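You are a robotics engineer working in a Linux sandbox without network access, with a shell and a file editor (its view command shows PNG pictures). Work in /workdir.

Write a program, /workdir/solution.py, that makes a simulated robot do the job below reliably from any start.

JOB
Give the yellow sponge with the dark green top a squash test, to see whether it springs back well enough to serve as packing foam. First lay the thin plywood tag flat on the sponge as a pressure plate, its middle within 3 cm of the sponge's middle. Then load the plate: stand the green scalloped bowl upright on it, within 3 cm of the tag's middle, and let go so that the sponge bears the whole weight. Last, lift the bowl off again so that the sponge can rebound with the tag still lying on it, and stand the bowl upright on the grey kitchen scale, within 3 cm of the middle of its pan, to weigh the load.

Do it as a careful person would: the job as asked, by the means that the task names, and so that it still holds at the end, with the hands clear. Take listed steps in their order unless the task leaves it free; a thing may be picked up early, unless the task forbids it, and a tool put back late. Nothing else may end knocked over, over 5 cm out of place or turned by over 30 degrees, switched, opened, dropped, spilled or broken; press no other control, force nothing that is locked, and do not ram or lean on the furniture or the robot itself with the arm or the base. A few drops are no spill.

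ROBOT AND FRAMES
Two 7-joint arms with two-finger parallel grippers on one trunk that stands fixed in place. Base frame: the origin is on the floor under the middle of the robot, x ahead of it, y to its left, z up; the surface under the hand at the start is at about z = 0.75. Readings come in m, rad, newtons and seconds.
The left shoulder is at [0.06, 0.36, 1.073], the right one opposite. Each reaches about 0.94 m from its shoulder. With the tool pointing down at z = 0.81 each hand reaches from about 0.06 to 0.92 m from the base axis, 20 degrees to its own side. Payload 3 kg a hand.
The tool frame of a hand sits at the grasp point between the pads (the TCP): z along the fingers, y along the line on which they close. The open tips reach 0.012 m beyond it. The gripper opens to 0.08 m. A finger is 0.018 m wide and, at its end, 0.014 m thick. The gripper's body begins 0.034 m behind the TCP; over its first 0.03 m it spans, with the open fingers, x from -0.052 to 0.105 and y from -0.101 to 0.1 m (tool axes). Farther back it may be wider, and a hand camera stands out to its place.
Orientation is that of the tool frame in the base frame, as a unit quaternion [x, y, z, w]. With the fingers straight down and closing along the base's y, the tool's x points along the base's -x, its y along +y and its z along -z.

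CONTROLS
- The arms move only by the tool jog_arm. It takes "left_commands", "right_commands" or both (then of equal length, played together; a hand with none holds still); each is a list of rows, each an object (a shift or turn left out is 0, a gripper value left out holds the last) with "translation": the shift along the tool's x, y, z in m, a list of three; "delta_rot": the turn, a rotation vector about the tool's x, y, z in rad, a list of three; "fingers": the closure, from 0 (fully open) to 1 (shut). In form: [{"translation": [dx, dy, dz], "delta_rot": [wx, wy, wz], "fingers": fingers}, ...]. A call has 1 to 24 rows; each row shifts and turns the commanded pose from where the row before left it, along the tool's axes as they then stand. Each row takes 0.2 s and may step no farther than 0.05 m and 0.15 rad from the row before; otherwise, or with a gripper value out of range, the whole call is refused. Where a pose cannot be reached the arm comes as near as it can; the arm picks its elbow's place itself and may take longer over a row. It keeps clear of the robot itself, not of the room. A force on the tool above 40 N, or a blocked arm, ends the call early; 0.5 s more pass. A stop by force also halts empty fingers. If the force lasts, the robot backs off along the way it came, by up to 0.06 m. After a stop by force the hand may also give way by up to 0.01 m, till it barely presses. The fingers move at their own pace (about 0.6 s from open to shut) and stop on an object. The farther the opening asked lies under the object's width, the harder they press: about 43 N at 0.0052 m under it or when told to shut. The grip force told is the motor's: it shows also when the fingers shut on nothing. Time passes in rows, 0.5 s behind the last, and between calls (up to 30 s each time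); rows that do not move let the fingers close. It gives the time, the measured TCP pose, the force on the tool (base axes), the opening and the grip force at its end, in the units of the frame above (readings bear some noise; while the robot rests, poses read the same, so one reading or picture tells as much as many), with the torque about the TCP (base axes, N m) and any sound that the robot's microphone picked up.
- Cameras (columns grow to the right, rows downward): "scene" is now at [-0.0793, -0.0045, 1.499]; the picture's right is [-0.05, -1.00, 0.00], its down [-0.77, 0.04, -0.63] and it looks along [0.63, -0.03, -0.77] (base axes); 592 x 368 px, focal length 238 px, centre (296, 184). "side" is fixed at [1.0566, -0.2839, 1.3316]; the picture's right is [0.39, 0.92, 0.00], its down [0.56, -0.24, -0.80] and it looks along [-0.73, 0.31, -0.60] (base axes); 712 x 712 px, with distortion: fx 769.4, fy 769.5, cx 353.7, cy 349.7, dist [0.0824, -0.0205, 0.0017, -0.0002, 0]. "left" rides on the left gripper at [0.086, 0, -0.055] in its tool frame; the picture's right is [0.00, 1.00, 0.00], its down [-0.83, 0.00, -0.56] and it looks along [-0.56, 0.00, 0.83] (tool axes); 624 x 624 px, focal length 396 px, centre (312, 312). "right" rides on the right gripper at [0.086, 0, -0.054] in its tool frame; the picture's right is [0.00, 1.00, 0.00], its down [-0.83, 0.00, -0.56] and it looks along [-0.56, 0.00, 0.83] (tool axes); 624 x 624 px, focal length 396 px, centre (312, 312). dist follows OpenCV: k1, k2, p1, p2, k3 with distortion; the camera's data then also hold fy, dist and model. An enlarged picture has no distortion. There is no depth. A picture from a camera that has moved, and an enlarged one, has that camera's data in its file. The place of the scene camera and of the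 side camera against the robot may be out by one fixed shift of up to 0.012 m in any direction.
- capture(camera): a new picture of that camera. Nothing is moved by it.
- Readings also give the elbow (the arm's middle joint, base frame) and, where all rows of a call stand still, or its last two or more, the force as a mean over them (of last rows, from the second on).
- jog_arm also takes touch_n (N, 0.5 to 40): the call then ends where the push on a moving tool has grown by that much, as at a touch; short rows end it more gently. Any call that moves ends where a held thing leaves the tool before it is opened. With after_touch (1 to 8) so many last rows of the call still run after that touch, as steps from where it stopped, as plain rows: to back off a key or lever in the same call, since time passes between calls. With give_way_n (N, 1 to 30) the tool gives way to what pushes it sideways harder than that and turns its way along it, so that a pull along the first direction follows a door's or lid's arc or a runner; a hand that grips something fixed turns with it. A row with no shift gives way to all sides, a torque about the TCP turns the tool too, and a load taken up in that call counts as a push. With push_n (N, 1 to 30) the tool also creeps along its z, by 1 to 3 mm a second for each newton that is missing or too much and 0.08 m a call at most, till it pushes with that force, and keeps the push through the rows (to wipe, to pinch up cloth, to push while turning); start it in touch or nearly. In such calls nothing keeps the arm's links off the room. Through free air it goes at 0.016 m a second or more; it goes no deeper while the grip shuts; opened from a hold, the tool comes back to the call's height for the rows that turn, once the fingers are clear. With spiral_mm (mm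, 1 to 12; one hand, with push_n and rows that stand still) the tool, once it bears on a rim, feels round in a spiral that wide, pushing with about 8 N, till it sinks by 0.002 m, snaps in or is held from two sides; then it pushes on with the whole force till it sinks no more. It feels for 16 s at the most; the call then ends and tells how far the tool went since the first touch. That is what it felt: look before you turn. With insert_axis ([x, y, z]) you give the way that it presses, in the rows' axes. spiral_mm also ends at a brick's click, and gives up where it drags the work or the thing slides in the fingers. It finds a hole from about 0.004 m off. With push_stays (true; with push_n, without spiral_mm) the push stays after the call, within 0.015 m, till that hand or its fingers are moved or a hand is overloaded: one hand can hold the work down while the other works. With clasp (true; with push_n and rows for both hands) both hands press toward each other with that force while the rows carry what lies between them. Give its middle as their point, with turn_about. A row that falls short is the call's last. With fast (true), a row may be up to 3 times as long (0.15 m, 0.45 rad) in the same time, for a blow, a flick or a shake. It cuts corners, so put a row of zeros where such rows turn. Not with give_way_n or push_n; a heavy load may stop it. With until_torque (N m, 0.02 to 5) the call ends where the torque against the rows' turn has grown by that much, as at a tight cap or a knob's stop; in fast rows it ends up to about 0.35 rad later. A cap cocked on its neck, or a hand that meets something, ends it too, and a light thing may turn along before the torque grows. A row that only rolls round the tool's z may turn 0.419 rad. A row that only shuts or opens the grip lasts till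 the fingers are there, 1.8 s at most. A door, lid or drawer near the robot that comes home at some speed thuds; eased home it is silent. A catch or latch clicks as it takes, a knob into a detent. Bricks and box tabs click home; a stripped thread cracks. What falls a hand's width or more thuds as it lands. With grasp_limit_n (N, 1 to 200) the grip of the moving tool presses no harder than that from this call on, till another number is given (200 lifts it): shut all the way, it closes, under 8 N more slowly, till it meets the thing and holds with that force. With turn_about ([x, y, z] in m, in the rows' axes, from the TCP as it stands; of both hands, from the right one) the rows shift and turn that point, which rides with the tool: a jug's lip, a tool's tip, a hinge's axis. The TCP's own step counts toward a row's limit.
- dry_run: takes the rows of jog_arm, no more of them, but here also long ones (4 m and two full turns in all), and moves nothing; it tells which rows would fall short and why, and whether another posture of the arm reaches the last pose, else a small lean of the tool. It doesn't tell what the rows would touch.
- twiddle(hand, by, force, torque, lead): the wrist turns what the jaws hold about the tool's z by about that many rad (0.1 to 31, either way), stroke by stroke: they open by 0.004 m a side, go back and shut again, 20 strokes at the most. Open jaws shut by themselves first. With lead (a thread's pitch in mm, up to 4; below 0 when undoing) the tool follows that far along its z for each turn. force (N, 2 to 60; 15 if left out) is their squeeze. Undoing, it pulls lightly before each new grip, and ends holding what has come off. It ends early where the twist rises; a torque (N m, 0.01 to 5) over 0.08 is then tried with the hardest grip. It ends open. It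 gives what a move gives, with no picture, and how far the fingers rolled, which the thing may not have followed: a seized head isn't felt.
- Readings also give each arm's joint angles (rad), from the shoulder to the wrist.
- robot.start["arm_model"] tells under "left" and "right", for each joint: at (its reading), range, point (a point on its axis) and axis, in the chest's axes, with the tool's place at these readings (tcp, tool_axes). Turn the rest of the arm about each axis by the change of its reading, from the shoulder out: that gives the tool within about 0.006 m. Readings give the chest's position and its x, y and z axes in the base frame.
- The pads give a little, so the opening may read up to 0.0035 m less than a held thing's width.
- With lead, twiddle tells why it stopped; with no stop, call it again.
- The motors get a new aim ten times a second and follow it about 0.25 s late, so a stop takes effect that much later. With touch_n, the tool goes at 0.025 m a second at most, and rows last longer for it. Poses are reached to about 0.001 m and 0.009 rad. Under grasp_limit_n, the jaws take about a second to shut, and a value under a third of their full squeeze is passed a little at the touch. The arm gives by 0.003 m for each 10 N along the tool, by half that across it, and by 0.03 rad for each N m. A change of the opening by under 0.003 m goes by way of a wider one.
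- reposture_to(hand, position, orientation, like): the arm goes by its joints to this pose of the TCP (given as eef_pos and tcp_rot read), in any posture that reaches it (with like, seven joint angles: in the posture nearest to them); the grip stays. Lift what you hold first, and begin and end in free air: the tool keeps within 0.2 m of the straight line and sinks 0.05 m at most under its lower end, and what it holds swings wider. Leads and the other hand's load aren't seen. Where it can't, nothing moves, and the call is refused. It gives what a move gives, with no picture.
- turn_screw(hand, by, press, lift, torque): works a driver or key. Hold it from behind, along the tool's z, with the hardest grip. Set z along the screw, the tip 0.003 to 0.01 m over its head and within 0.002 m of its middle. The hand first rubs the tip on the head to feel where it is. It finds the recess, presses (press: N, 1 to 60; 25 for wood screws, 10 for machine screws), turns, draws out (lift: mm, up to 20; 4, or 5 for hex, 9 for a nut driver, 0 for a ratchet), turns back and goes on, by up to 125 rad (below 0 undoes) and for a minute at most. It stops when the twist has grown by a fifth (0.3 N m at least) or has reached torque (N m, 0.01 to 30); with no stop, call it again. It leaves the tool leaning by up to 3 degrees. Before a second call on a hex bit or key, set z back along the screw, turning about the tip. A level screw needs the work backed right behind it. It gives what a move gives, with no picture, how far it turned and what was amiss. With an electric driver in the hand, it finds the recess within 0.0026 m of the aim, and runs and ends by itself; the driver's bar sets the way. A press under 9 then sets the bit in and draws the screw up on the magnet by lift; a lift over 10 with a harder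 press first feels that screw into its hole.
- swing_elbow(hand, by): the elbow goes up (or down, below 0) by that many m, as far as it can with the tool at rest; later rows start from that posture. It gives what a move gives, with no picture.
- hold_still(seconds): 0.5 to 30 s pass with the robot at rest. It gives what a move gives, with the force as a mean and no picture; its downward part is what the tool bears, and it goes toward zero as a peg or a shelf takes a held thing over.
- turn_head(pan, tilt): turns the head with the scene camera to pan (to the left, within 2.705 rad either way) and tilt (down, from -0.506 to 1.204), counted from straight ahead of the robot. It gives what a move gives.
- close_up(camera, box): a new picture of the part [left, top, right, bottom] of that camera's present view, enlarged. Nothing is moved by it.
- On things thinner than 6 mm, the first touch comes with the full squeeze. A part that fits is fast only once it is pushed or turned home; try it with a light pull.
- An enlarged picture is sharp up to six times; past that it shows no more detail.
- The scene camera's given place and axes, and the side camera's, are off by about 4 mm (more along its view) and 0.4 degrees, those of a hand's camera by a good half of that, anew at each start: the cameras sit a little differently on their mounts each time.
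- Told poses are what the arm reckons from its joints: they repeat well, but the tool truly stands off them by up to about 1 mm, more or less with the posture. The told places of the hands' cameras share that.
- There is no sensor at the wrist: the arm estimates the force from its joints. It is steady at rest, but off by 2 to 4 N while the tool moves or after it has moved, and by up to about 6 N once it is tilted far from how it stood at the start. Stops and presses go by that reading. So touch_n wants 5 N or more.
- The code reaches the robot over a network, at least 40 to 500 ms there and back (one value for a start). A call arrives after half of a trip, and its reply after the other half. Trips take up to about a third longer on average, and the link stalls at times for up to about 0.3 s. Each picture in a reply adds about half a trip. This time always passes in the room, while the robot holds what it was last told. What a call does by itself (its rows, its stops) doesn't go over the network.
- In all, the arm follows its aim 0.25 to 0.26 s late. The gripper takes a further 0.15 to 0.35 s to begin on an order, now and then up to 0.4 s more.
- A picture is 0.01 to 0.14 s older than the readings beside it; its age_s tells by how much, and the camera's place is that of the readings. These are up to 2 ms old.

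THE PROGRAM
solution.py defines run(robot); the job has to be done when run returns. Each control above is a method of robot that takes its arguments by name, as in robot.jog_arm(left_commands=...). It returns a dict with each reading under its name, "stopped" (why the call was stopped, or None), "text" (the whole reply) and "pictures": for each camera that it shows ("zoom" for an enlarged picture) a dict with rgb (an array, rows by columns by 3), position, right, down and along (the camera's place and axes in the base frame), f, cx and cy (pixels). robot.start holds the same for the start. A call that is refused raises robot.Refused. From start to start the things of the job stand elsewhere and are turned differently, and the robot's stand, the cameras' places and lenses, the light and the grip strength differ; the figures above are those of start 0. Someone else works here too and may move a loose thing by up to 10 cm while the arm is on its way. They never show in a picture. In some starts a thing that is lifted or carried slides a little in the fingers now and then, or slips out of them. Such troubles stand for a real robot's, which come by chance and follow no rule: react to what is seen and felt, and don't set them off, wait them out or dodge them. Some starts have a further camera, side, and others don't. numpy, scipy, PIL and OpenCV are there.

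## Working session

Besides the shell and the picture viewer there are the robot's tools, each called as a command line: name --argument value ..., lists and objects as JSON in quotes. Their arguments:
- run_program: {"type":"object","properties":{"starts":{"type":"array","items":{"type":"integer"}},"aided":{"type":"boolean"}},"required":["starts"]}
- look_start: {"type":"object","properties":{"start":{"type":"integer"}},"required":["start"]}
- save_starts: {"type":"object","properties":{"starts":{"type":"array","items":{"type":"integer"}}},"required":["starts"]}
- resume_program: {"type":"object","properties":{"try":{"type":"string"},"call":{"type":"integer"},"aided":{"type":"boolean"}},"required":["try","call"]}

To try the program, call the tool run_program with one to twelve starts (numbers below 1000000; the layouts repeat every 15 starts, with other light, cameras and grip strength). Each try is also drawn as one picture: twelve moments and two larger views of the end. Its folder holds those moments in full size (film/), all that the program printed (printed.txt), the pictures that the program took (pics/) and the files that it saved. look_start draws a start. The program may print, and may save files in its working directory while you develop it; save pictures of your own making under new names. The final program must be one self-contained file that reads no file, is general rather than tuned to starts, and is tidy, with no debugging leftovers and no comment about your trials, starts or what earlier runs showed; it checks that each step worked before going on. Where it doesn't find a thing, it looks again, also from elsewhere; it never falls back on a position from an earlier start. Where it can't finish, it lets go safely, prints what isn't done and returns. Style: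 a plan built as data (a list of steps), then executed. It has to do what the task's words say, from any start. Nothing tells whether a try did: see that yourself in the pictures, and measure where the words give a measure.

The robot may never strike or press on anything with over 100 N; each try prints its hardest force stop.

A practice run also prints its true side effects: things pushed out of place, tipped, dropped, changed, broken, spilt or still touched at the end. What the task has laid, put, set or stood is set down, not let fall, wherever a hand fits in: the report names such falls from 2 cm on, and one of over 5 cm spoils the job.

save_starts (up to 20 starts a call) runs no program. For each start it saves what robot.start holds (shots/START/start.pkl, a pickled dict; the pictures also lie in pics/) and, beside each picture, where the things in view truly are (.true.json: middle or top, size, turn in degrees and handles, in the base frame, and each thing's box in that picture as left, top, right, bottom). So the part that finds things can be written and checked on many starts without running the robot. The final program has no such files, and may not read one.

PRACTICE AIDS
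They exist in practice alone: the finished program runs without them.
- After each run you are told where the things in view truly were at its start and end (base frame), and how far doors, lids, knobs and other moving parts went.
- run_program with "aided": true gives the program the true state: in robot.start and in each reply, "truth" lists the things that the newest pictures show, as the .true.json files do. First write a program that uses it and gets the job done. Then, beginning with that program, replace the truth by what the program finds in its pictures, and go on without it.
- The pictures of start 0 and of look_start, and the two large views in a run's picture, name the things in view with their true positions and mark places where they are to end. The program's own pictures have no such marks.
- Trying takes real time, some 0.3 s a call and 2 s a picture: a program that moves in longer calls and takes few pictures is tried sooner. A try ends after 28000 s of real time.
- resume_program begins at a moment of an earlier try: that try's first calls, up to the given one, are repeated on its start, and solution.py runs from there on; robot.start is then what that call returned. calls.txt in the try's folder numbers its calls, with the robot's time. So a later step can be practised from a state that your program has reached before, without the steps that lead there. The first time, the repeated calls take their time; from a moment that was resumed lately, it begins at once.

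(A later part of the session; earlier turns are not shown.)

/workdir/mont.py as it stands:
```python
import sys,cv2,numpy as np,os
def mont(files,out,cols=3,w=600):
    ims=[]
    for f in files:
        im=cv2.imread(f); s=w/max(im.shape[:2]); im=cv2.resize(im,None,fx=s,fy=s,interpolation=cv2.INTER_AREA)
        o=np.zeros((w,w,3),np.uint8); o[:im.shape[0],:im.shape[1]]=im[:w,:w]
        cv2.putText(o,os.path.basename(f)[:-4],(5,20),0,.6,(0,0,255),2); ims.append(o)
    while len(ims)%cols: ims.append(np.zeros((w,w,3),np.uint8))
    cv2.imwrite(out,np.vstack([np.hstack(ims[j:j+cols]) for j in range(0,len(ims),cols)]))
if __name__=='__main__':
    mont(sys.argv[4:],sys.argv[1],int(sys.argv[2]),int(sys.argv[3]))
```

```bash
cd /workdir; cat src/e_job.py | tail -n +341
```

```text
            if not self.arm.feel(start, 0.004):
                self.arm.feel(start.shifted(stroke.way), 0.004)
        elif not self.look(TAG) or apart(self.places[TAG].at, before.at) > 0.012:
            raise Setback("the tag has moved")
        else:
            self.arm.move(start.raised(0.02))
            if not self.arm.land(start):
                raise Setback("the fingertips didn't meet the tag")
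            self.arm.jog(self.arm.rows([self.arm.aim.shifted(stroke.way)], 0.004, 0.1), push_n=7)
        self.note(TAG, Pose.level(*(before.at + stroke.shift)[:2], TABLE, before.yaw))
        self.failed_grips = 0
        self.draw_back()

    def tag_is_snagged(self):
        """Whether the tag leans on top of the sponge, as it does when the sponge's edge holds its low end."""
        return self.places[TAG].leans and apart(self.places[TAG].at, self.places[SPONGE].at) < 0.025

    def unsnag_tag(self):
        """Presses the tag flat with the shut fingertips and draws its low end off the sponge's edge.

        The sponge may come along a little, so the number of such drags is limited.
        """
        if not self.drags_left:
            raise Setback("the tag stays snagged on the sponge")
        self.drags_left -= 1
        pose, room, shut = self.places[TAG], self.room_without(TAG, SPONGE), hand_points(0.0)
        flat = Pose.level(*pose.at[:2], self.ground(TAG, pose.at), pose.yaw)
        uphill = -pose.axes[:, 2] * [1, 1, 0] / np.sin(pose.tilt)
        at = flat.at + 0.005 * uphill + (TAG.height + TIP + self.touch_offset - 0.002) * UP
        start = max((Aim(at, yaw) for yaw in self.arm.yaws(at, pose.yaw, np.pi / 6)),
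                    key=lambda aim: min(room.around(aim.pose.place(shut)), 0.03) - 0.008 * self.arm.strain(aim))
        self.travel(start.raised(HOVER), 0.0)
        self.arm.move(start.raised(0.035))
        self.arm.feel(start, 0.003)
        if self.arm.aim.at[2] > at[2] + 0.004:
            raise Setback("the tag doesn't give way under the fingertips")
        self.arm.move(start, start.shifted(0.026 * uphill), step=0.003)
        self.note(TAG, replace(flat, at=flat.at + 0.026 * uphill))
        self.draw_back()

    # ------------------------------------------------------------ taking and putting

    def vantages(self, move):
        """Aims to look for the thing from: over its place, lower down, its other sides, and high up."""
        place, room, hand = self.places[move.model].levelled(), self.room_without(), hand_points(OPEN)
        for aim in (move.take.aim.backed(HOVER), move.take.aim.backed(NEAR + 0.02)):
            if not room.bars(aim, move.hold.opening):
                yield aim
        for yaw in self.arm.yaws(place.at, move.take.yaw + np.pi / 3, 2 * np.pi / 3):
            aim = move.hold.aim(place, yaw).backed(HOVER)
            if room.from_tall(aim.pose.place(hand)) > 0.015 and self.arm.reaches(aim):
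                yield aim
        yield Aim(np.r_[place.at[:2], TRANSIT], move.take.yaw)

    def sight(self, move):
        """Looks for the thing around its place, and then all over the table."""
        for aim in self.vantages(move):
            self.travel(aim, move.hold.opening)
            if self.look(move.model):
                return
        self.search(move.model)
        raise Setback(f"the {move.model.name} wasn't where it had been")

    def approach(self, model, spot):
        """Brings the open hand over the thing, for a grip that was chosen from what is seen there."""
        pose, seen_from = self.places[model], []
        move = self.choose(model, pose if model is BOWL else pose.levelled(), spot)
        for _ in range(5):
            self.sight(move)
            seen_from.append(self.arm.aim)
            if model is TAG and self.tag_is_snagged():
                self.unsnag_tag()
                seen_from.clear()
            elif model is TAG and self.tag_is_caught(spot):
                self.free_tag()
                seen_from.clear()
            move = self.choose(model, self.places[model], spot)
            hover = move.take.aim.backed(HOVER)
            if any(hover.is_near(aim) for aim in seen_from):
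                if not hover.is_near(self.arm.aim):
                    self.travel(hover, move.hold.opening)
                return move
        raise Setback(f"the {model.name} offers no grip")

    def take(self, move):
        """Closes the fingers on the thing, once a look from close by agrees on its place."""
        model, hold, before = move.model, move.hold, self.places[move.model]
        self.arm.move(move.take.aim.backed(HOVER - 0.02), move.take.aim.backed(NEAR), gap=hold.opening)
        if not self.look(model) or np.linalg.norm(self.places[model].at - before.at) > 0.009:
            raise Setback(f"the {model.name} has moved")
        pose = self.places[model]
        reach = self.reach_down if model is TAG and not pose.leans else self.reach_astride
        if reach(hold.aim(pose, move.take.yaw)):
            self.arm.set_gap(0.0, grasp_limit_n=hold.force)
        if not hold.grips(self.arm.gap):
            self.failed_grips += 1
            self.arm.set_gap(min(OPEN, max(hold.opening, self.arm.gap + 0.012)))
            raise Setback(f"the fingers didn't get hold of the {model.name}")
        self.load, self.failed_grips = move, 0

    def reach_down(self, grip):
        """Brings the fingertips just clear of what the tag lies on; returns whether they got there."""
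        self.arm.move(grip.raised(0.018), step=0.02)
        on_table = self.places[TAG].at[2] < TABLE + 0.005
        if self.arm.land(grip) if on_table else self.arm.feel(grip.raised(0.004), 0.004):
            height = self.arm.aim.at[2] - grip.at[2]
            if height > 0.004:
                return False
            self.touch_offset = height
        spare = 0.0003 if on_table else max(0.0, 0.0012 - 0.0006 * self.failed_grips)
        self.arm.move(grip.raised(self.touch_offset + spare), step=0.002)
        return True

    def reach_astride(self, grip):
        """Brings the fingers astride a rim or a leaning plate, deeper after misses; returns whether they are."""
        self.arm.move(grip.backed(0.028), step=0.02)
        self.arm.feel(grip.backed(-0.005 * min(self.failed_grips, 2)), 0.004)
        return (grip.at - self.arm.aim.at) @ grip.pose.axes[:, 2] < 0.004

    def check_load(self):
        """Raises a setback, and notes where to look for the thing, if it has left the fingers."""
        model, hold = self.load.model, self.load.hold
        if not hold.grips(self.arm.gap) or "left the tool" in (self.readings["stopped"] or ""):
            below = hold.origin(self.arm.aim)
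            self.note(model, Pose.level(*below.at[:2], self.ground(model, below.at), below.yaw))
            self.load = None
            raise Setback(f"the {model.name} slipped out of the fingers")

    def carry(self, aim):
        try:
            self.arm.move(aim, step=0.025)
        finally:
            self.check_load()

    def carry_to(self, goal):
        """Carries the load to a raised aim, a little above whatever lies on the way."""
        model, hold, here = self.load.model, self.load.hold, self.arm.aim
        shadow = np.vstack([hold.origin(aim).place(model.body) for aim in [here] + here.way_to(goal, 0.02, 0.3)])
        lowest = hold.origin(here).place(model.body)[:, 2].min()
        height = here.at[2] + max(0.0, self.room_without(model).top_under(shadow) + 0.022 - lowest)
        if height > here.at[2] + 0.002:
            self.carry(here.at_height(height))
        self.carry(goal.at_height(max(height, goal.at[2])))
        if height > goal.at[2] + 0.005:
            self.carry(goal)

    def bring_over(self, base):
        """Carries the load over the base, till a look from there agrees on the base's place."""
        for height in (0.055 if self.load.model is TAG else 0.04, 0.10, 0.10):
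            spot = self.spot_on(base)
            self.carry_to(self.load.hold.aim(spot, self.load.put.yaw).raised(height))
            if self.look(base) and apart(spot.at, self.spot_on(base).at) < 0.025:
                return
        self.set_aside()
        self.search(base)
        raise Setback(f"the {base.name} wasn't where it had been")

    def put(self, aim):
        """Lowers the load onto its base and lets go."""
        if self.load.model is TAG:
            self.carry(aim.raised(0.012))
            touched = self.arm.feel(aim.raised(self.touch_offset + 0.0015), 0.002)
            self.check_load()
            if touched:
                self.carry(self.arm.aim.raised(0.002))
        else:
            self.carry(aim.raised(0.025))
            self.lower_bowl(aim)
        self.let_go(aim)

    def lower_bowl(self, aim):
        """Lowers the bowl till it stands. A soft base may give way without being felt."""
        last = np.inf
        for _ in range(4):
            far = self.arm.aim.at[2] > aim.at[2] + 0.009
            touched = far and self.arm.feel(aim.raised(0.007), 0.003) or self.arm.feel(aim.raised(-0.004), 0.0015)
            self.check_load()
            height = self.arm.aim.at[2] - aim.at[2]
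            if not touched or height < 0.002 or last - height < 0.002:
                return
            last = height

    def let_go(self, aim):
        model, hold = self.load.model, self.load.hold
        self.arm.set_gap(0.06 if model is TAG else 0.032)
        self.note(model, hold.origin(aim))
        self.load = None
        self.draw_back()

    def draw_back(self):
        here = self.arm.aim
        distance = TABLE + HOVER + (0.07 if abs(here.roll) > 0.1 else 0.035) - here.at[2]
        if distance > 0.02:
            self.arm.move(here.backed(0.01), here.backed(0.03), here.backed(max(distance, 0.04)), step=0.025)

    def set_aside(self):
        """Puts the load down on a free part of the table, where it leaves the hand room at the other things."""
        model, hold, taken = self.load.model, self.load.hold, self.load.take
        room, hand = self.room_without(model), hand_points(hold.opening)

        def merit(spot):
            aim = hold.aim(spot, taken.yaw)
            free = min(room.around(spot.place(model.body * [1, 1, 0])), room.around(aim.pose.place(hand)) + 0.02)
            away = min(apart(spot.at, pose.at) for other, pose in self.places.items() if other is not model)
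            return (4 * min(free, 0.045) + 0.5 * min(away, 0.18) - 10 * room.squeeze(self.arm.aim, aim)
                    - 0.1 * apart(aim.at, taken.aim.at) - 0.01 * self.arm.strain(aim))

        spots = [Pose.level(*at, TABLE, taken.yaw) for at in GRID[::6, ::6].reshape(-1, 2)
                 if apart(at, taken.aim.at) < 0.35]
        spot = max(spots, key=lambda spot: (room.over_table(spot.place(1.5 * model.body)), merit(spot)))
        self.carry_to(hold.aim(spot, taken.yaw).raised(0.03))
        self.put(hold.aim(spot, taken.yaw))

    def set_down(self):
        """Lowers the load onto whatever is under it and lets go."""
        self.arm.feel(self.arm.aim.at_height(TABLE + self.load.hold.offset[2] - 0.003), 0.003)
        self.let_go(self.arm.aim)

    # ------------------------------------------------------------ the actions of the plan

    def transfer(self, model, base):
        """Takes the thing, puts it on the middle of the base and looks at the outcome."""
        move = self.approach(model, self.spot_on(base))
        self.take(move)
        self.bring_over(base)
        if base is TAG and not self.rests_on(TAG, SPONGE):
            raise Setback("the tag has left the middle of the sponge")
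        self.put(self.load.hold.aim(self.spot_on(base), move.put.yaw))
        if not self.look(model):
            self.search(model)

    def leave_loaded(self, model, base):
        """Keeps the hand off while the base bears the thing, then sees that it still stands."""
        self.readings.update(self.robot.hold_still(seconds=3))
        if not self.look(model):
            self.search(model)

    def inspect(self, model, base):
        """Looks at the thing and its base from above."""
        spot = self.spot_on(base)
        self.travel(self.moves(self.arm, model, spot, spot)[0].put.aim.backed(HOVER), OPEN)
        if not self.look(base, model):
            self.search(base, model)

    def clear_hands(self):
        for arm in self.arms:
            arm.park()

    def hands_clear(self):
        return self.load is None and all(arm.aim.at[2] > TRANSIT for arm in self.arms)


# ---------------------------------------------------------------- the plan

@dataclass(frozen=True)
class Step:
    """An action and the check of its result, both on `things`. It builds on the steps in `needs`."""
    title: str
    action: Callable
    check: Callable
    things: tuple = ()
    needs: tuple = ()
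    tries: int = 4


FIND = Step("find the four things", Job.survey, Job.knows, (SCALE, SPONGE, TAG, BOWL))
LAY = Step("lay the tag on the sponge", Job.transfer, Job.rests_on, (TAG, SPONGE), tries=20)
LOAD = Step("stand the bowl on the tag", Job.transfer, Job.rests_on, (BOWL, TAG), (LAY,), tries=14)
BEAR = Step("let the sponge bear the bowl", Job.leave_loaded, Job.rests_on, (BOWL, TAG), (LAY, LOAD))
WEIGH = Step("stand the bowl on the scale", Job.transfer, Job.rests_on, (BOWL, SCALE), tries=14)
INSPECT = Step("see that the tag still lies on the sponge", Job.inspect, Job.rests_on, (TAG, SPONGE), (LAY,))
CLEAR = Step("take the hands clear", Job.clear_hands, Job.hands_clear)
PLAN = [FIND, LAY, LOAD, BEAR, WEIGH, INSPECT, CLEAR]


def attempt(job, action, *things):
    """Runs an action; returns whether it came to its end."""
    try:
        action(job, *things)
        return True
    except (Setback, job.robot.Refused) as reason:
        print("setback:", reason)
        return False


def recover(job):
    """Puts down what the hand still holds and draws the hand back."""
    for way in (Job.set_aside, Job.set_down):
        if job.load:
            attempt(job, way)
    attempt(job, Job.draw_back)


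def run(robot):
    job, tries, index = Job(robot), Counter(), 0
    while index < len(PLAN) and tries[index] < PLAN[index].tries:
        step = PLAN[index]
        tries[index] += 1
        if attempt(job, step.action, *step.things) and step.check(job, *step.things):
            print("done:", step.title)
            index += 1
        else:
            recover(job)
            undone = [earlier for earlier in step.needs if not earlier.check(job, *earlier.things)]
            index = PLAN.index(undone[0]) if undone else index
    if index < len(PLAN):
        attempt(job, Job.clear_hands)
        print("not done:", "; ".join(step.title for step in PLAN[index:]
                                     if step is not CLEAR or not job.hands_clear()))
```

```bash
cd /workdir; cat src/b_vision.py
```

```text
# ---------------------------------------------------------------- shapes of the things

def slab(length, width, corner, bottom, top):
    """Edge points of a plate with rounded corners."""
    angles = np.radians([quarter * 90 + part for quarter in range(4) for part in (1, 30, 60, 89)])
    rays = np.stack([np.cos(angles), np.sin(angles)], 1)
    ring = np.sign(rays) * (np.array([length, width]) / 2 - corner) + corner * rays
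    return np.vstack([np.c_[ring, np.full(len(ring), z)] for z in (bottom, top)])


def turned(profile, count=36):
    """Surface points of a round body, given as pairs of radius and height."""
    angles = np.linspace(0, 2 * np.pi, count, endpoint=False)
    return np.array([[r * np.cos(a), r * np.sin(a), z] for r, z in profile for a in angles])


@dataclass(frozen=True, eq=False)
class Model:
    """A thing's shape. Its origin is the middle of its underside, and x runs along its length.

    `face` is the part that is looked for in the picture layer `layer`, or by its edges alone.
    `tilts` are turns about its x and y to try where no level pose fits; `steepest` is the most it can lean.
    """
    name: str
    body: np.ndarray
    face: np.ndarray
    layer: str | None
    hidden_by: tuple = ()
    slack: float = 0.002
    round: bool = False
    tilts: tuple = ()
    steepest: float = np.pi

    @property
    def height(self):
        return self.face[:, 2].max()


TAG = Model("tag", slab(0.085, 0.048, 0, 0, 0.003), slab(0.085, 0.048, 0, 0.0005, 0.003),
            "wood", hidden_by=("glaze",), tilts=((0.8, 0), (-0.8, 0), (0, 0.55), (0, -0.55)))
SPONGE = Model("sponge", slab(0.093, 0.064, 0.007, 0, 0.032), slab(0.093, 0.064, 0.007, 0.025, 0.032),
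               "scourer", hidden_by=("wood", "glaze"))
BOWL = Model("bowl", turned([(0.015, 0), (0.036, 0.014), (0.045, 0.03), (0.049, 0.05)]),
             turned([(0.0447, 0.0495)]), "hollow", slack=0.004, round=True,
             tilts=((0.5, 0), (-0.5, 0), (0, 0.5), (0, -0.5)), steepest=0.9)
BOWL_MOUTH = replace(BOWL, layer="deep green")
BOWL_WALL = replace(BOWL, layer="green", face=turned([(0.016, 0), (0.028, 0.008), (0.037, 0.016), (0.043, 0.027),
                                                      (0.046, 0.038), (0.047, 0.0495)]))
FLUTES = turned([(0.045 * np.sin(angle), 0.05 - 0.044 * np.cos(angle)) for angle in np.linspace(0.3, 1.3, 24)],
                count=144).reshape(24, 144, 3)
SCALE = Model("scale", slab(0.22, 0.17, 0.018, 0, 0.018), slab(0.218, 0.168, 0.018, 0.016, 0.018),
              None, hidden_by=("glaze", "scourer"), slack=0.004)
DISPLAY = Model("display", *[slab(0.024, 0.060, 0, 0.0179, 0.018)] * 2, "display")
DISPLAY_TO_MIDDLE = 0.086
MIDDLE_TO_PAN = 0.018


@dataclass(frozen=True, eq=False)
class Pose:
    """A frame in the base frame."""
    at: np.ndarray
    axes: np.ndarray

    @staticmethod
    def level(x, y, z, yaw=0.0):
        return Pose(np.array([x, y, z], float), Rotation.from_euler("z", yaw).as_matrix())

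    @property
    def yaw(self):
        return np.arctan2(self.axes[1, 0], self.axes[0, 0])

    @property
    def tilt(self):
        return np.arccos(np.clip(self.axes[2, 2], -1, 1))

    @property
    def leans(self):
        return self.tilt > 0.17

    def levelled(self):
        return Pose.level(*self.at, self.yaw)

    def place(self, points):
        return self.at + np.asarray(points) @ self.axes.T

    def nudged(self, change):
        return Pose(self.at + change[:3], Rotation.from_rotvec(change[3:]).as_matrix() @ self.axes)


def apart(a, b):
    """Level distance between two points."""
    return float(np.hypot(a[0] - b[0], a[1] - b[1]))


def ramp(value, low, high):
    return np.clip((value - low) / (high - low), 0, 1)


def without_specks(layer):
    filled = cv2.morphologyEx(layer, cv2.MORPH_CLOSE, np.ones((3, 3), np.uint8))
    return cv2.morphologyEx(filled, cv2.MORPH_OPEN, np.ones((5, 5), np.uint8))


GRID = np.stack(np.meshgrid(*(np.arange(*span, CELL) for span in WORK_AREA), indexing="ij"), -1)


def grid_at(height):
    return np.dstack([GRID, np.full(GRID.shape[:2], height)])


def cells_near(point, distance):
    return np.linalg.norm(GRID - point[:2], axis=2) < distance


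def cells_of(points):
    cells = np.round((points[..., :2] - GRID[0, 0]) / CELL).astype(np.int32)
    return np.clip(cells, 0, np.array(GRID.shape[:2], np.int32) - 1)


# ---------------------------------------------------------------- pictures

@dataclass
class Match:
    """A fitted pose, the share of its outline in view, and the share of that on an edge.

    `hold` is small where the edges found all run one way and so leave the pose open.
    """
    pose: Pose
    in_view: float = 0.0
    support: float = 0.0
    hold: float = 0.0

    @property
    def good(self):
        return (self.in_view >= 0.22 and self.hold >= 0.05
                and self.support >= (0.7 if self.pose.tilt < 0.3 else 0.85))

    @property
    def clear(self):
        return self.support > 0.85 and self.in_view > 0.55

    @property
    def merit(self):
        return self.support + 0.4 * self.in_view - 0.2 * self.pose.tilt


class View:
    """A picture, split into layers that tell how much each pixel looks like each material."""

    def __init__(self, picture):
        self.eye = np.array(picture["position"])
        self.axes = np.array([picture[key] for key in ("right", "down", "along")])
        self.focal = picture["f"]
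        self.centre = np.array([picture["cx"], picture["cy"]])
        self.boxes = {}
        colour = cv2.GaussianBlur(picture["rgb"].astype(np.float32), (0, 0), 0.9)
        red, green, blue = cv2.split(self.against_table(colour))
        greenness, yellowness, light = green - red, green - blue, (red + green + blue) / 3
        glare = ramp(np.minimum(colour[..., 0], colour[..., 1]), 240, 248)
        warmth = (yellowness - greenness) * (1 + ramp(light, 0.05, 0.3))
        wood = (ramp(warmth, 0.04, 0.13) * ramp(yellowness, 0.62, 0.5)
                * np.maximum(ramp(greenness, 0.03, -0.01), glare) * ramp(light, -0.75, -0.5))
        glaze = np.maximum(ramp(greenness, 0.04, 0.10) * ramp(light, -0.05, -0.25), ramp(light, -1.3, -1.7))
        scourer = ramp(greenness, 0.2, 0.35) * ramp(yellowness, 0.23, 0.32)
        hollow = (np.maximum(ramp(greenness, 0.16, 0.3), ramp(light, -1.1, -1.5))
                  * ramp(yellowness - 0.5 * greenness, 0.11, 0.06))
        hollow = np.maximum(hollow, ramp(light, -1.6, -1.9) * ramp(greenness, 0.15, 0.05))
        olive = (ramp(greenness + 0.5 * yellowness, 0.08, 0.16) * ramp(greenness, 0.0, 0.04)
                 * ramp(yellowness, 0.55, 0.45))
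        self.layers = {
            "wood": without_specks(wood),
            "scourer": scourer,
            "glaze": without_specks(glaze * ramp(yellowness, 0.35, 0.27)),
            "hollow": without_specks(hollow),
            "deep green": without_specks(np.maximum(hollow, ramp(greenness, 0.16, 0.3))),
            "green": without_specks(np.maximum(hollow, olive)),
            "display": (ramp(greenness + yellowness, 0.05, 0.12) * ramp(greenness, 0.0, 0.04)
                        * ramp(light, -1.1, -0.7)),
            "colour": colour,
            "light": light,
            "tint": np.hypot(greenness, yellowness) * (1 - glare),
            "seen": np.ones_like(light),
        }

    @staticmethod
    def against_table(colour):
        """Logarithms of the colours, with the highlights spread out and the pale table as zero."""
        value = np.minimum(colour, 252.5) / 255
        value = np.minimum(value, 0.8) + 0.2 * np.arctanh(ramp(value, 0.8, 1.0))
        logs = np.log(value + 0.015)
        some = logs[::6, ::6].reshape(-1, 3)
        some = some[some.mean(1) >= np.percentile(some.mean(1), 35)]
        plain = (np.ptp(some, axis=1) < 0.3) & (some.max(1) < 0.05)
        pale = some[plain] if plain.sum() > 50 else some
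        white = np.median(pale - pale.mean(1, keepdims=True), 0) + np.percentile(pale.mean(1), 70)
        return (logs - white).astype(np.float32)

    def pixels(self, points):
        local = (points - self.eye) @ self.axes.T
        return self.centre + self.focal * local[..., :2] / np.maximum(local[..., 2:], 1e-3)

    def read(self, layer, pixels):
        layer = self.layers[layer] if isinstance(layer, str) else layer
        return cv2.remap(layer, pixels.astype(np.float32), None, cv2.INTER_LINEAR)

    def shows(self, point):
        return self.read("seen", self.pixels(point)[None, None])[0, 0] > 0.5

    def hide(self, points, margin):
        """Marks what lies behind the body with these corner points as not seen."""
        hull = cv2.convexHull(np.clip(self.pixels(points), -5000, 5000).astype(np.int32))
        cv2.fillConvexPoly(self.layers["seen"], hull, 0)
        cv2.polylines(self.layers["seen"], [hull], True, 0, 2 * margin)

    def hide_fingers(self, tool, gap):
        for side in (-1, 1):
            corners = [(x, side * (gap / 2 + y), z) for x in (-0.012, 0.010)
                       for y, z in ((-0.001, 0.012), (0.016, 0.012), (-0.001, -0.02),
                                    (0.003, -0.04), (0.05, -0.035))]
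            self.hide(tool.place(corners), 5)

    def covered(self, model, pixels):
        """How far something else keeps these pixels from showing the thing."""
        return np.max([1 - self.read("seen", pixels)]
                      + [self.read(layer, pixels) for layer in model.hidden_by], 0)

    def behind_boxes(self, model, points):
        """Which of the thing's points lie well behind the other box-shaped things."""
        behind = np.zeros(len(points), bool)
        for other, pose in self.boxes.items():
            rays, eye = (points - self.eye) @ pose.axes + 1e-9, (self.eye - pose.at) @ pose.axes
            faces = np.stack([(corner - eye) / rays for corner in (other.body.min(0), other.body.max(0))])
            enters, leaves = faces.min(0).max(1), faces.max(0).min(1)
            depth = (1 - enters) * np.linalg.norm(rays, axis=1)
            behind |= (other is not model) & (enters < leaves) & (depth > 0.012)
        return behind

    def scan(self, model, base, region, count=3):
        """The likeliest level poses at this height: its colour inside the outline, none around."""
        pixels = self.pixels(grid_at(base + model.height))
        own = self.read(model.layer, pixels) * self.read("seen", pixels)
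        other = np.clip(1 - own - self.covered(model, pixels), 0, 1)
        half = int(np.abs(model.face).max() * 1.3 / CELL) + 5
        turns = [0.0] if model.round else np.radians(np.arange(0, 180, 15))
        scores = []
        for yaw in turns:
            corners = Pose.level(0, 0, 0, yaw).place(model.face)[:, 1::-1] / CELL + half
            inside = np.zeros((2 * half + 1,) * 2, np.float32)
            cv2.fillConvexPoly(inside, cv2.convexHull((corners * 16).astype(np.int32)), 1, shift=4)
            ring = cv2.dilate(inside, np.ones((7, 7), np.uint8)) - inside
            scores.append(cv2.filter2D(own, -1, inside / inside.sum() - ring / ring.sum())
                          - cv2.filter2D(other, -1, 0.5 * inside / inside.sum()))
        best, turn = np.where(region, np.max(scores, 0), -1), np.argmax(scores, 0)
        poses = []
        for _ in range(count):
            cell = np.unravel_index(best.argmax(), best.shape)
            if best[cell] < -0.2:
                break
            poses.append(Pose.level(*GRID[cell], base, turns[turn[cell]]))
            best[cells_near(GRID[cell], 0.04)] = -1
        return poses

    def outline(self, model, pose, count=80):
        """Evenly spread points of the model's outline, and their outward normals in the picture."""
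        order = cv2.convexHull(self.pixels(pose.place(model.face)).astype(np.float32),
                               returnPoints=False)[:, 0]
        loop = model.face[np.r_[order, order[0]]]
        way = np.r_[0, np.cumsum(np.linalg.norm(np.diff(loop, axis=0), axis=1))]
        stops = (np.arange(count) + 0.5) / count * way[-1]
        side = np.searchsorted(way, stops) - 1
        along = np.diff(self.pixels(pose.place(loop)), axis=0)[side]
        normals = along[:, ::-1] * [1, -1] / (np.linalg.norm(along, axis=1, keepdims=True) + 1e-9)
        return np.stack([np.interp(stops, way, part) for part in loop.T], 1), normals

    def edges(self, model, pixels, normals, reach, step):
        """For each outline point: the offset of its edge, whether it has one, whether it shows."""
        half = round(reach / step)
        offsets = np.arange(-half - 5, half + 6) * step
        lines = pixels[:, None] + normals[:, None] * offsets[:, None]
        colours, seen = self.read("colour", lines), self.read("seen", lines) > 0.99
        covered = self.covered(model, lines) > 0.5
        contrast = np.linalg.norm(colours[:, 6:-4] - colours[:, 4:-6], axis=2)
        if model.layer:
            own = self.read(model.layer, lines)
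            border = np.maximum(own[:, :-10], own[:, 2:-8]) - np.minimum(own[:, 8:-2], own[:, 10:])
            strength = ramp(border, 0.1, 0.6) * contrast / (contrast + 8)
        else:
            gradual = np.linalg.norm(colours[:, 10:] - colours[:, :-10], axis=2) / 5
            strength = ramp(contrast - gradual, 2, 14) * np.linspace(1, 0.45, contrast.shape[1])
        strength *= seen[:, :-10] & seen[:, 10:] & ~covered[:, 9:-1]
        offsets = offsets[5:-5]
        peak = np.argmax(strength * (1 - 0.3 * np.abs(offsets) / reach), 1)
        near = (contrast ** 2 + 1e-3) * (np.abs(offsets - offsets[peak, None]) < 2.5 * step)
        found = strength[np.arange(len(peak)), peak] > 0.25
        return near @ offsets / near.sum(1), found, seen[:, half] & ~covered[:, half + 9]

    def fit(self, model, pose, reach=0.014):
        """Draws the model's outline onto the edges in the picture, from a pose within reach."""
        if (pose.at - self.eye) @ self.axes[2] < 0.05:
            return Match(pose)
        scale = self.focal / np.linalg.norm(pose.at - self.eye)
        step, slack = max(0.8, 0.0004 * scale), max(1.5, model.slack * scale)
        free = [0, 1, 2, 3, 4, 5] if model.tilts else [0, 1, 2, 5]
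        moves = np.diag([1, 1, 1, 25, 25, 25])[free] * 1e-3
        for span in np.geomspace(reach * scale, 2 * slack, 5).tolist() + [2 * slack]:
            points, normals = self.outline(model, pose)
            pixels = self.pixels(pose.place(points))
            offsets, found, shows = self.edges(model, pixels, normals, span, step)
            found, shows = (found, shows) & ~self.behind_boxes(model, pose.place(points))
            slopes = np.stack([((self.pixels(pose.nudged(move).place(points)) - pixels) * normals).sum(1)
                               for move in moves], 1)
            change = np.zeros(len(moves))
            for width in (span, span / 2, span / 4, span / 4):
                weighted = slopes.T * found / (1 + ((offsets - slopes @ change) / width) ** 2) ** 2
                change = np.linalg.solve(weighted @ slopes + 0.2 * (scale / 1000) ** 2 * np.eye(len(moves)),
                                         weighted @ offsets)
            pose = pose.nudged(change @ moves)
        on_edge = found & (np.abs(offsets - slopes @ change) < slack)
        shows |= on_edge
        hold = np.linalg.eigvalsh(normals[on_edge].T @ normals[on_edge] / len(normals))[0]
        return Match(pose, shows.mean(), on_edge.sum() / max(shows.sum(), 1), hold)

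    def settle(self, model, pose, base):
        """The level pose at this height that looks the same as the fitted one, but for its size."""
        ray = pose.place([0, 0, model.height]) - self.eye
        x, y, _ = self.eye + ray * (base + model.height - self.eye[2]) / ray[2]
        return Pose.level(x, y, base, pose.yaw)

    def prop(self, model, pose, base):
        """The leaning pose, moved along the line of sight till its lowest point is at this height."""
        ray = pose.at - self.eye
        return replace(pose, at=pose.at + ray * (base - pose.place(model.body)[:, 2].min()) / ray[2])

    def mirrored(self, pose):
        """The bowl's other pose in which its rim looks the same."""
        rim = pose.place([0, 0, BOWL.height])
        turn = Rotation.from_rotvec(np.pi * (rim - self.eye) / np.linalg.norm(rim - self.eye)).as_matrix()
        return Pose(rim + turn @ (pose.at - rim), turn @ pose.axes)

    def flute_misfit(self, match):
        """Small where the flutes in the picture run to the foot of the fitted bowl."""
        light = self.read("light", self.pixels(match.pose.place(FLUTES)))
        along, across = (np.abs(np.diff(light, axis=axis)).mean() for axis in (0, 1))
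        return along / (across + 1e-6)

    def starts(self, model, base, region):
        if model is not SCALE:
            return self.scan(model, base, region)
        poses = []
        for display in self.scan(DISPLAY, base, True, 4):
            display = self.settle(DISPLAY, self.fit(DISPLAY, display, reach=0.006).pose, base)
            for yaw in display.yaw + np.radians([-5, 0, 5, 175, 180, 185]):
                facing = Pose.level(*display.at, yaw)
                poses.append(replace(facing, at=facing.place([DISPLAY_TO_MIDDLE, 0, 0])))
        return poses

    def lying_starts(self, region):
        """Poses of a bowl that lies on its side, facing any way, at the likeliest patches of its green."""
        for upright in self.scan(replace(BOWL, layer="green"), TABLE - 0.012, region, 2):
            for heading in np.radians(np.arange(0, 360, 45)):
                axes = Rotation.from_rotvec(0.75 * np.array([np.cos(heading), np.sin(heading), 0])).as_matrix()
                yield Pose(upright.at + 0.04 * (UP - axes[:, 2]), axes)

    def find(self, model, bases, region, guess=None, scan=True):
        """Good fits at about these heights and in the region, a mask of the table's cells; the best first.

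        Fitting begins at the guess, and goes on to level and then leaning poses till one is clear.
        A bowl on its side is fitted by its wall first, and then by its mouth where that shows.
        """
        def fits(starts, shape=model):
            play = 0.08 * (self.eye[2] - TABLE)
            return [match for match in (self.fit(shape, start) for start in starts)
                    if match.good and min(bases) - play < match.pose.at[2] < max(bases) + play
                    and match.pose.tilt < model.steepest and region[tuple(cells_of(match.pose.at))]]

        def settled():
            return not scan or any(match.clear for match in matches)

        guesses = [guess] if guess else []
        matches = fits(guesses)
        if not settled():
            starts = [start for base in bases for start in self.starts(model, base, region)]
            matches += fits(starts)
            if not settled():
                matches += fits(start.nudged(np.r_[0, 0, 0, start.axes[:, :2] @ tilt])
                                for start in guesses + starts for tilt in model.tilts)
        if not settled() and model is BOWL:
            walls = fits(self.lying_starts(region), BOWL_WALL)
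            matches += fits([wall.pose for wall in walls], BOWL_MOUTH) or walls
        matches.sort(key=lambda match: -match.merit)
        if matches and model is BOWL:
            twin = [self.mirrored(matches[0].pose)]
            matches[0] = min([matches[0], *(fits(twin) or fits(twin, BOWL_MOUTH))], key=self.flute_misfit)
        return matches
```

```bash
cd /workdir; cat src/d_arm.py; ls runs/051_start11652/pics | wc -l; ls runs/051_start11652/pics | head -40; head -40 runs/051_start11652/calls.txt | cut -c1-200
```

```text
# ---------------------------------------------------------------- the arms

class Setback(Exception):
    """Something didn't go as meant; the step can be tried again."""


POINTING_DOWN = np.diag([-1.0, 1.0, -1.0])
TIP = 0.012
OPEN = 0.08


@dataclass(frozen=True, eq=False)
class Aim:
    """A pose of the tool: its heading, and its roll and pitch away from pointing straight down."""
    at: np.ndarray
    yaw: float
    roll: float = 0.0
    pitch: float = 0.0

    @staticmethod
    def of(pose, near):
        """The aim for this pose of the tool, with its heading within half a turn of `near`."""
        yaw, roll, pitch = Rotation.from_matrix(pose.axes @ POINTING_DOWN).as_euler("ZXY")
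        return Aim(pose.at, near + (yaw - near + np.pi) % (2 * np.pi) - np.pi, -roll, pitch)

    @property
    def angles(self):
        return np.array([self.yaw, self.roll, self.pitch])

    @property
    def pose(self):
        return Pose(self.at, Rotation.from_euler("ZXY", self.angles * [1, -1, 1]).as_matrix() @ POINTING_DOWN)

    def shifted(self, by):
        return replace(self, at=self.at + by)

    def raised(self, by):
        return self.shifted(by * UP)

    def at_height(self, z):
        return self.raised(z - self.at[2])

    def backed(self, by):
        return self.shifted(-by * self.pose.axes[:, 2])

    def is_near(self, other):
        return apart(self.at, other.at) < 0.035 and np.abs(self.angles - other.angles).max() < 0.3

    def way_to(self, goal, step, turn):
        """Evenly spaced aims up to the goal."""
        shift, swing = goal.at - self.at, goal.angles - self.angles
        count = max(1, int(np.ceil(max(np.linalg.norm(shift) / step, np.linalg.norm(swing) / turn))))
        return [Aim(self.at + shift * share, *(self.angles + swing * share))
                for share in np.arange(1, count + 1) / count]


class Arm:
    """One arm. `readings` is shared by both arms and always holds the newest ones."""
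    YAW_RANGE = 2.5
    REACH = 0.83

    def __init__(self, robot, readings, side):
        self.robot, self.readings, self.side = robot, readings, side
        self.sign = 1 if side == "left" else -1
        self.shoulder = np.array([0.06, 0.36 * self.sign])
        self.rest = Aim(np.array([0.46, 0.44 * self.sign, TABLE + 0.38]), 0.0)
        self.unreached = []

    @property
    def gap(self):
        return self.readings[self.side + "_finger_gap"]

    @property
    def aim(self):
        at = np.array(self.readings[self.side + "_eef_pos"])
        axes = Rotation.from_quat(self.readings[self.side + "_tcp_rot"]).as_matrix()
        return Aim.of(Pose(at, axes), self.easy_yaw(at))

    def easy_yaw(self, at):
        """The heading at which the wrist is in the middle of its range."""
        x, y = at[:2] - self.shoulder
        return np.arctan2(y, x) - self.sign * np.pi / 4

    def yaws(self, at, start, step):
        """The headings start + n * step that the wrist allows at this place."""
        easy = self.easy_yaw(at)
        first, last = ((easy + way * self.YAW_RANGE - start) / step for way in (-1, 1))
        return start + step * np.arange(np.ceil(first), np.floor(last) + 1)

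    def strain(self, aim):
        """Grows as the wrist twists, leans or nears the other arm, and where the arm fell short before."""
        stretch = apart(aim.backed(0.21).at, self.shoulder)
        to_other = apart(aim.backed(0.3).at, self.shoulder * [1, -1])
        return ((aim.yaw - self.easy_yaw(aim.at)) ** 2 / 8 + 10 * (aim.roll ** 2 + aim.pitch ** 2)
                + 20 * max(0.0, stretch - 0.72) + 40 * max(0.0, 0.3 - to_other)
                + 5 * sum(aim.is_near(other) for other in self.unreached))

    def rows(self, aims, step, turn):
        way = [self.aim]
        for aim in aims:
            way += way[-1].way_to(aim, step, turn)
        poses = [aim.pose for aim in way]
        return [{"translation": ((after.at - before.at) @ before.axes).tolist(),
                 "delta_rot": Rotation.from_matrix(before.axes.T @ after.axes).as_rotvec().tolist()}
                for before, after in zip(poses, poses[1:])]

    def jog(self, rows, **options):
        """Plays the rows; returns why they were stopped, or None."""
        for first in range(0, len(rows), 24):
            self.readings.update(self.robot.jog_arm(**{self.side + "_commands": rows[first:first + 24]},
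                                                    **options))
            if self.readings["stopped"]:
                return self.readings["stopped"]
        return None

    def move(self, *aims, step=0.04, gap=None):
        """Goes through the aims in free air and makes sure of arriving."""
        rows = self.rows(aims, step, 0.14)
        if gap is not None:
            rows[0]["fingers"] = 1 - gap / OPEN
        stopped = self.jog(rows)
        if not stopped and np.linalg.norm(self.aim.at - aims[-1].at) > 0.004:
            stopped = self.jog(self.rows(aims[-1:], step, 0.14))
        if stopped:
            raise Setback(stopped)
        if np.linalg.norm(self.aim.at - aims[-1].at) > 0.008 or not self.aim.is_near(aims[-1]):
            self.unreached.append(aims[-1])
            raise Setback("the hand fell short of its aim")

    def feel(self, aim, step):
        """Goes slowly toward the aim; returns whether something was touched on the way."""
        return bool(self.jog(self.rows([aim], step, 0.05), touch_n=5))

    def land(self, aim):
        """Like `feel`, onto a hard surface at about the aim's height."""
        return self.feel(aim.raised(0.003), 0.003) or self.feel(aim.raised(-0.005), 0.0005)

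    def set_gap(self, gap, **options):
        self.jog([{"fingers": 1 - gap / OPEN}], **options)

    def reaches(self, *aims):
        reply = self.robot.dry_run(**{self.side + "_commands": self.rows(aims, 0.5, 1.5)})
        return "every row is in reach" in reply["text"]

    def park(self):
        here = self.aim
        if np.linalg.norm(here.at - self.rest.at) > 0.01:
            self.move(here.at_height(max(here.at[2], TRANSIT + 0.03)), self.rest)

416
000_left.json
000_left.png
000_right.json
000_right.png
000_scene.json
000_scene.png
000_side.json
000_side.png
005_scene.json
005_scene.png
006_zoom.json
006_zoom.png
010_left.json
010_left.png
014_left.json
014_left.png
026_left.json
026_left.png
028_left.json
028_left.png
032_left.json
032_left.png
035_left.json
035_left.png
039_left.json
039_left.png
042_left.json
042_left.png
045_left.json
045_left.png
048_left.json
048_left.png
052_scene.json
052_scene.png
053_zoom.json
053_zoom.png
057_left.json
057_left.png
060_left.json
060_left.png
1 2.4 s jog_arm
2 4.5 s jog_arm
3 5.8 s turn_head
4 5.9 s capture
5 6.2 s close_up
6 7.2 s dry_run
7 11.5 s jog_arm
8 11.6 s capture
9 16.8 s jog_arm
10 17.9 s jog_arm
11 18.0 s capture
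12 19.0 s jog_arm
13 20.8 s jog_arm
14 24.4 s jog_arm
15 29.0 s jog_arm
16 31.1 s jog_arm
17 31.9 s jog_arm
18 32.1 s dry_run
19 37.6 s jog_arm
20 37.8 s capture
21 39.9 s jog_arm
22 40.0 s capture
23 41.2 s dry_run
24 43.8 s jog_arm
25 44.0 s capture
26 44.8 s dry_run
27 48.7 s jog_arm
28 48.9 s capture
29 50.3 s dry_run
30 52.8 s jog_arm
31 52.9 s capture
32 54.9 s jog_arm
33 55.0 s capture
34 56.2 s dry_run
35 59.0 s jog_arm
36 59.1 s capture
37 62.8 s jog_arm
38 63.0 s capture
39 67.5 s jog_arm
40 68.7 s turn_head
```

```bash
cd /workdir; cd runs/051_start11652/pics; python ../../../mont.py /tmp/m.png 4 460 006_zoom.png 010_left.png 014_left.png 026_left.png 028_left.png 032_left.png 035_left.png 039_left.png 042_left.png 045_left.png 053_zoom.png 057_left.png
```

```text
(no output)
```

View /tmp/m.png

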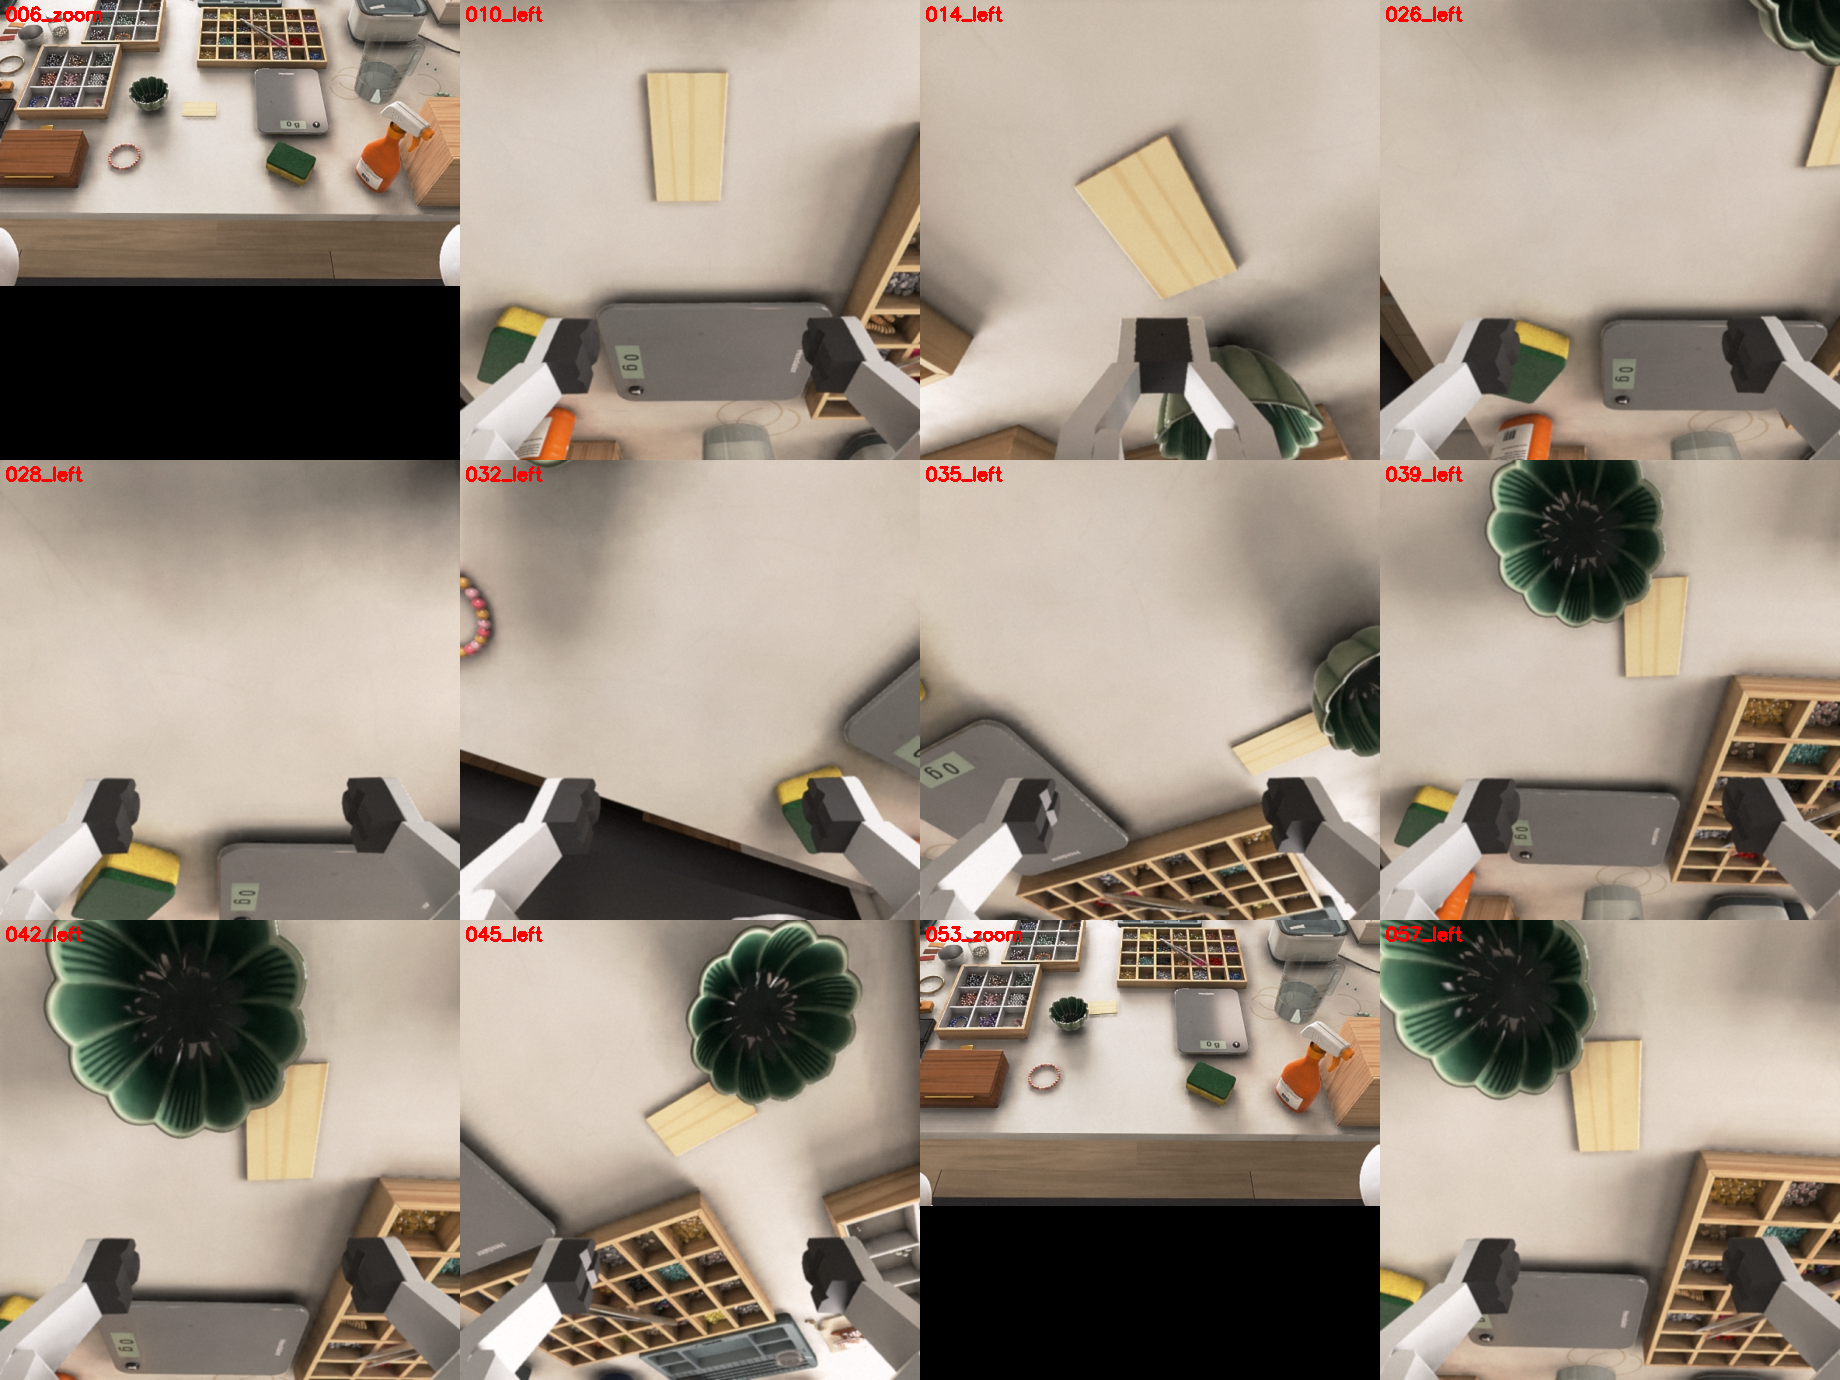

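```bash
cd /workdir; cat v/cl.py; sed -n 1,80p runs/051_start11652/calls.txt | tr '\n' ';' | cut -c1-2500; echo; cat runs/051_start11652/pics/010_left.json | head -c 1200
```

```text
import sys,glob,json,cv2,numpy as np,importlib,os
sys.path.insert(0,'.')
C=importlib.import_module(os.environ.get('MOD','core'))
def load(f):
    d=json.load(open(f[:-4]+'.json')); d['rgb']=cv2.imread(f)[...,::-1].copy(); return d
class R:
    start={}
def survey(f):
    job=C.Job(R); view=C.View(load(f))
    for m in (C.SCALE,C.SPONGE,C.TAG,C.BOWL): job.locate(view,m)
    job.clutter=C.clutter_heights(view,job.places)
    return job,view
def draw(job,view,f):
    im=cv2.imread(f); px=view.pixels(C.grid_at(C.TABLE)).astype(np.float32)
    top=cv2.remap(im,px[...,0],px[...,1],cv2.INTER_LINEAR)
    top=cv2.resize(top,None,fx=2,fy=2); cl=cv2.resize(job.clutter,None,fx=2,fy=2,interpolation=cv2.INTER_NEAREST)
    top[cl>0.1]=(top[cl>0.1]*0.6+np.array([0,0,100])).astype(np.uint8)
    m=(cl>0)&(cl<0.1); top[m]=(top[m]*0.6+np.array([100,0,0])).astype(np.uint8)
    return top[::-1,::-1].copy()
if __name__=='__main__':
    ims=[]
    for f in sys.argv[1:]:
        job,view=survey(f); print(f,{m.name:p.at.round(3).tolist() for m,p in job.places.items()})
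        ims.append(draw(job,view,f))
    cv2.imwrite('/tmp/m.png',np.vstack(ims)); print(ims[0].shape)
1 2.4 s jog_arm;2 4.5 s jog_arm;3 5.8 s turn_head;4 5.9 s capture;5 6.2 s close_up;6 7.2 s dry_run;7 11.5 s jog_arm;8 11.6 s capture;9 16.8 s jog_arm;10 17.9 s jog_arm;11 18.0 s capture;12 19.0 s jog_arm;13 20.8 s jog_arm;14 24.4 s jog_arm;15 29.0 s jog_arm;16 31.1 s jog_arm;17 31.9 s jog_arm;18 32.1 s dry_run;19 37.6 s jog_arm;20 37.8 s capture;21 39.9 s jog_arm;22 40.0 s capture;23 41.2 s dry_run;24 43.8 s jog_arm;25 44.0 s capture;26 44.8 s dry_run;27 48.7 s jog_arm;28 48.9 s capture;29 50.3 s dry_run;30 52.8 s jog_arm;31 52.9 s capture;32 54.9 s jog_arm;33 55.0 s capture;34 56.2 s dry_run;35 59.0 s jog_arm;36 59.1 s capture;37 62.8 s jog_arm;38 63.0 s capture;39 67.5 s jog_arm;40 68.7 s turn_head;41 68.8 s capture;42 69.0 s close_up;43 69.3 s dry_run;44 74.0 s jog_arm;45 74.1 s capture;46 76.1 s jog_arm;47 77.9 s jog_arm;48 78.0 s capture;49 79.6 s jog_arm;50 81.4 s jog_arm;51 84.0 s jog_arm;52 88.6 s jog_arm;53 90.7 s jog_arm;54 90.9 s dry_run;55 92.3 s jog_arm;56 92.5 s capture;57 98.7 s jog_arm;58 99.7 s jog_arm;59 99.9 s capture;60 101.6 s jog_arm;61 103.5 s jog_arm;62 106.3 s jog_arm;63 108.3 s jog_arm;64 110.4 s jog_arm;65 111.2 s jog_arm;66 111.5 s dry_run;67 116.8 s jog_arm;68 116.9 s capture;69 119.8 s jog_arm;70 120.8 s jog_arm;71 121.0 s capture;72 122.0 s jog_arm;73 123.8 s jog_arm;74 125.6 s jog_arm;75 127.7 s jog_arm;76 129.7 s jog_arm;77 130.0 s dry_run;78 131.3 s jog_arm;79 131.5 s capture;80 133.6 s jog_arm;

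{"position": [0.5821, 0.1401, 0.9472], "right": [1.0, 0.0004, 0.0047], "down": [-0.0023, -0.8266, 0.5627], "along": [0.0041, -0.5628, -0.8266], "f": 395.7, "cx": 312.0, "cy": 312.0, "age_s": 0.042}
```

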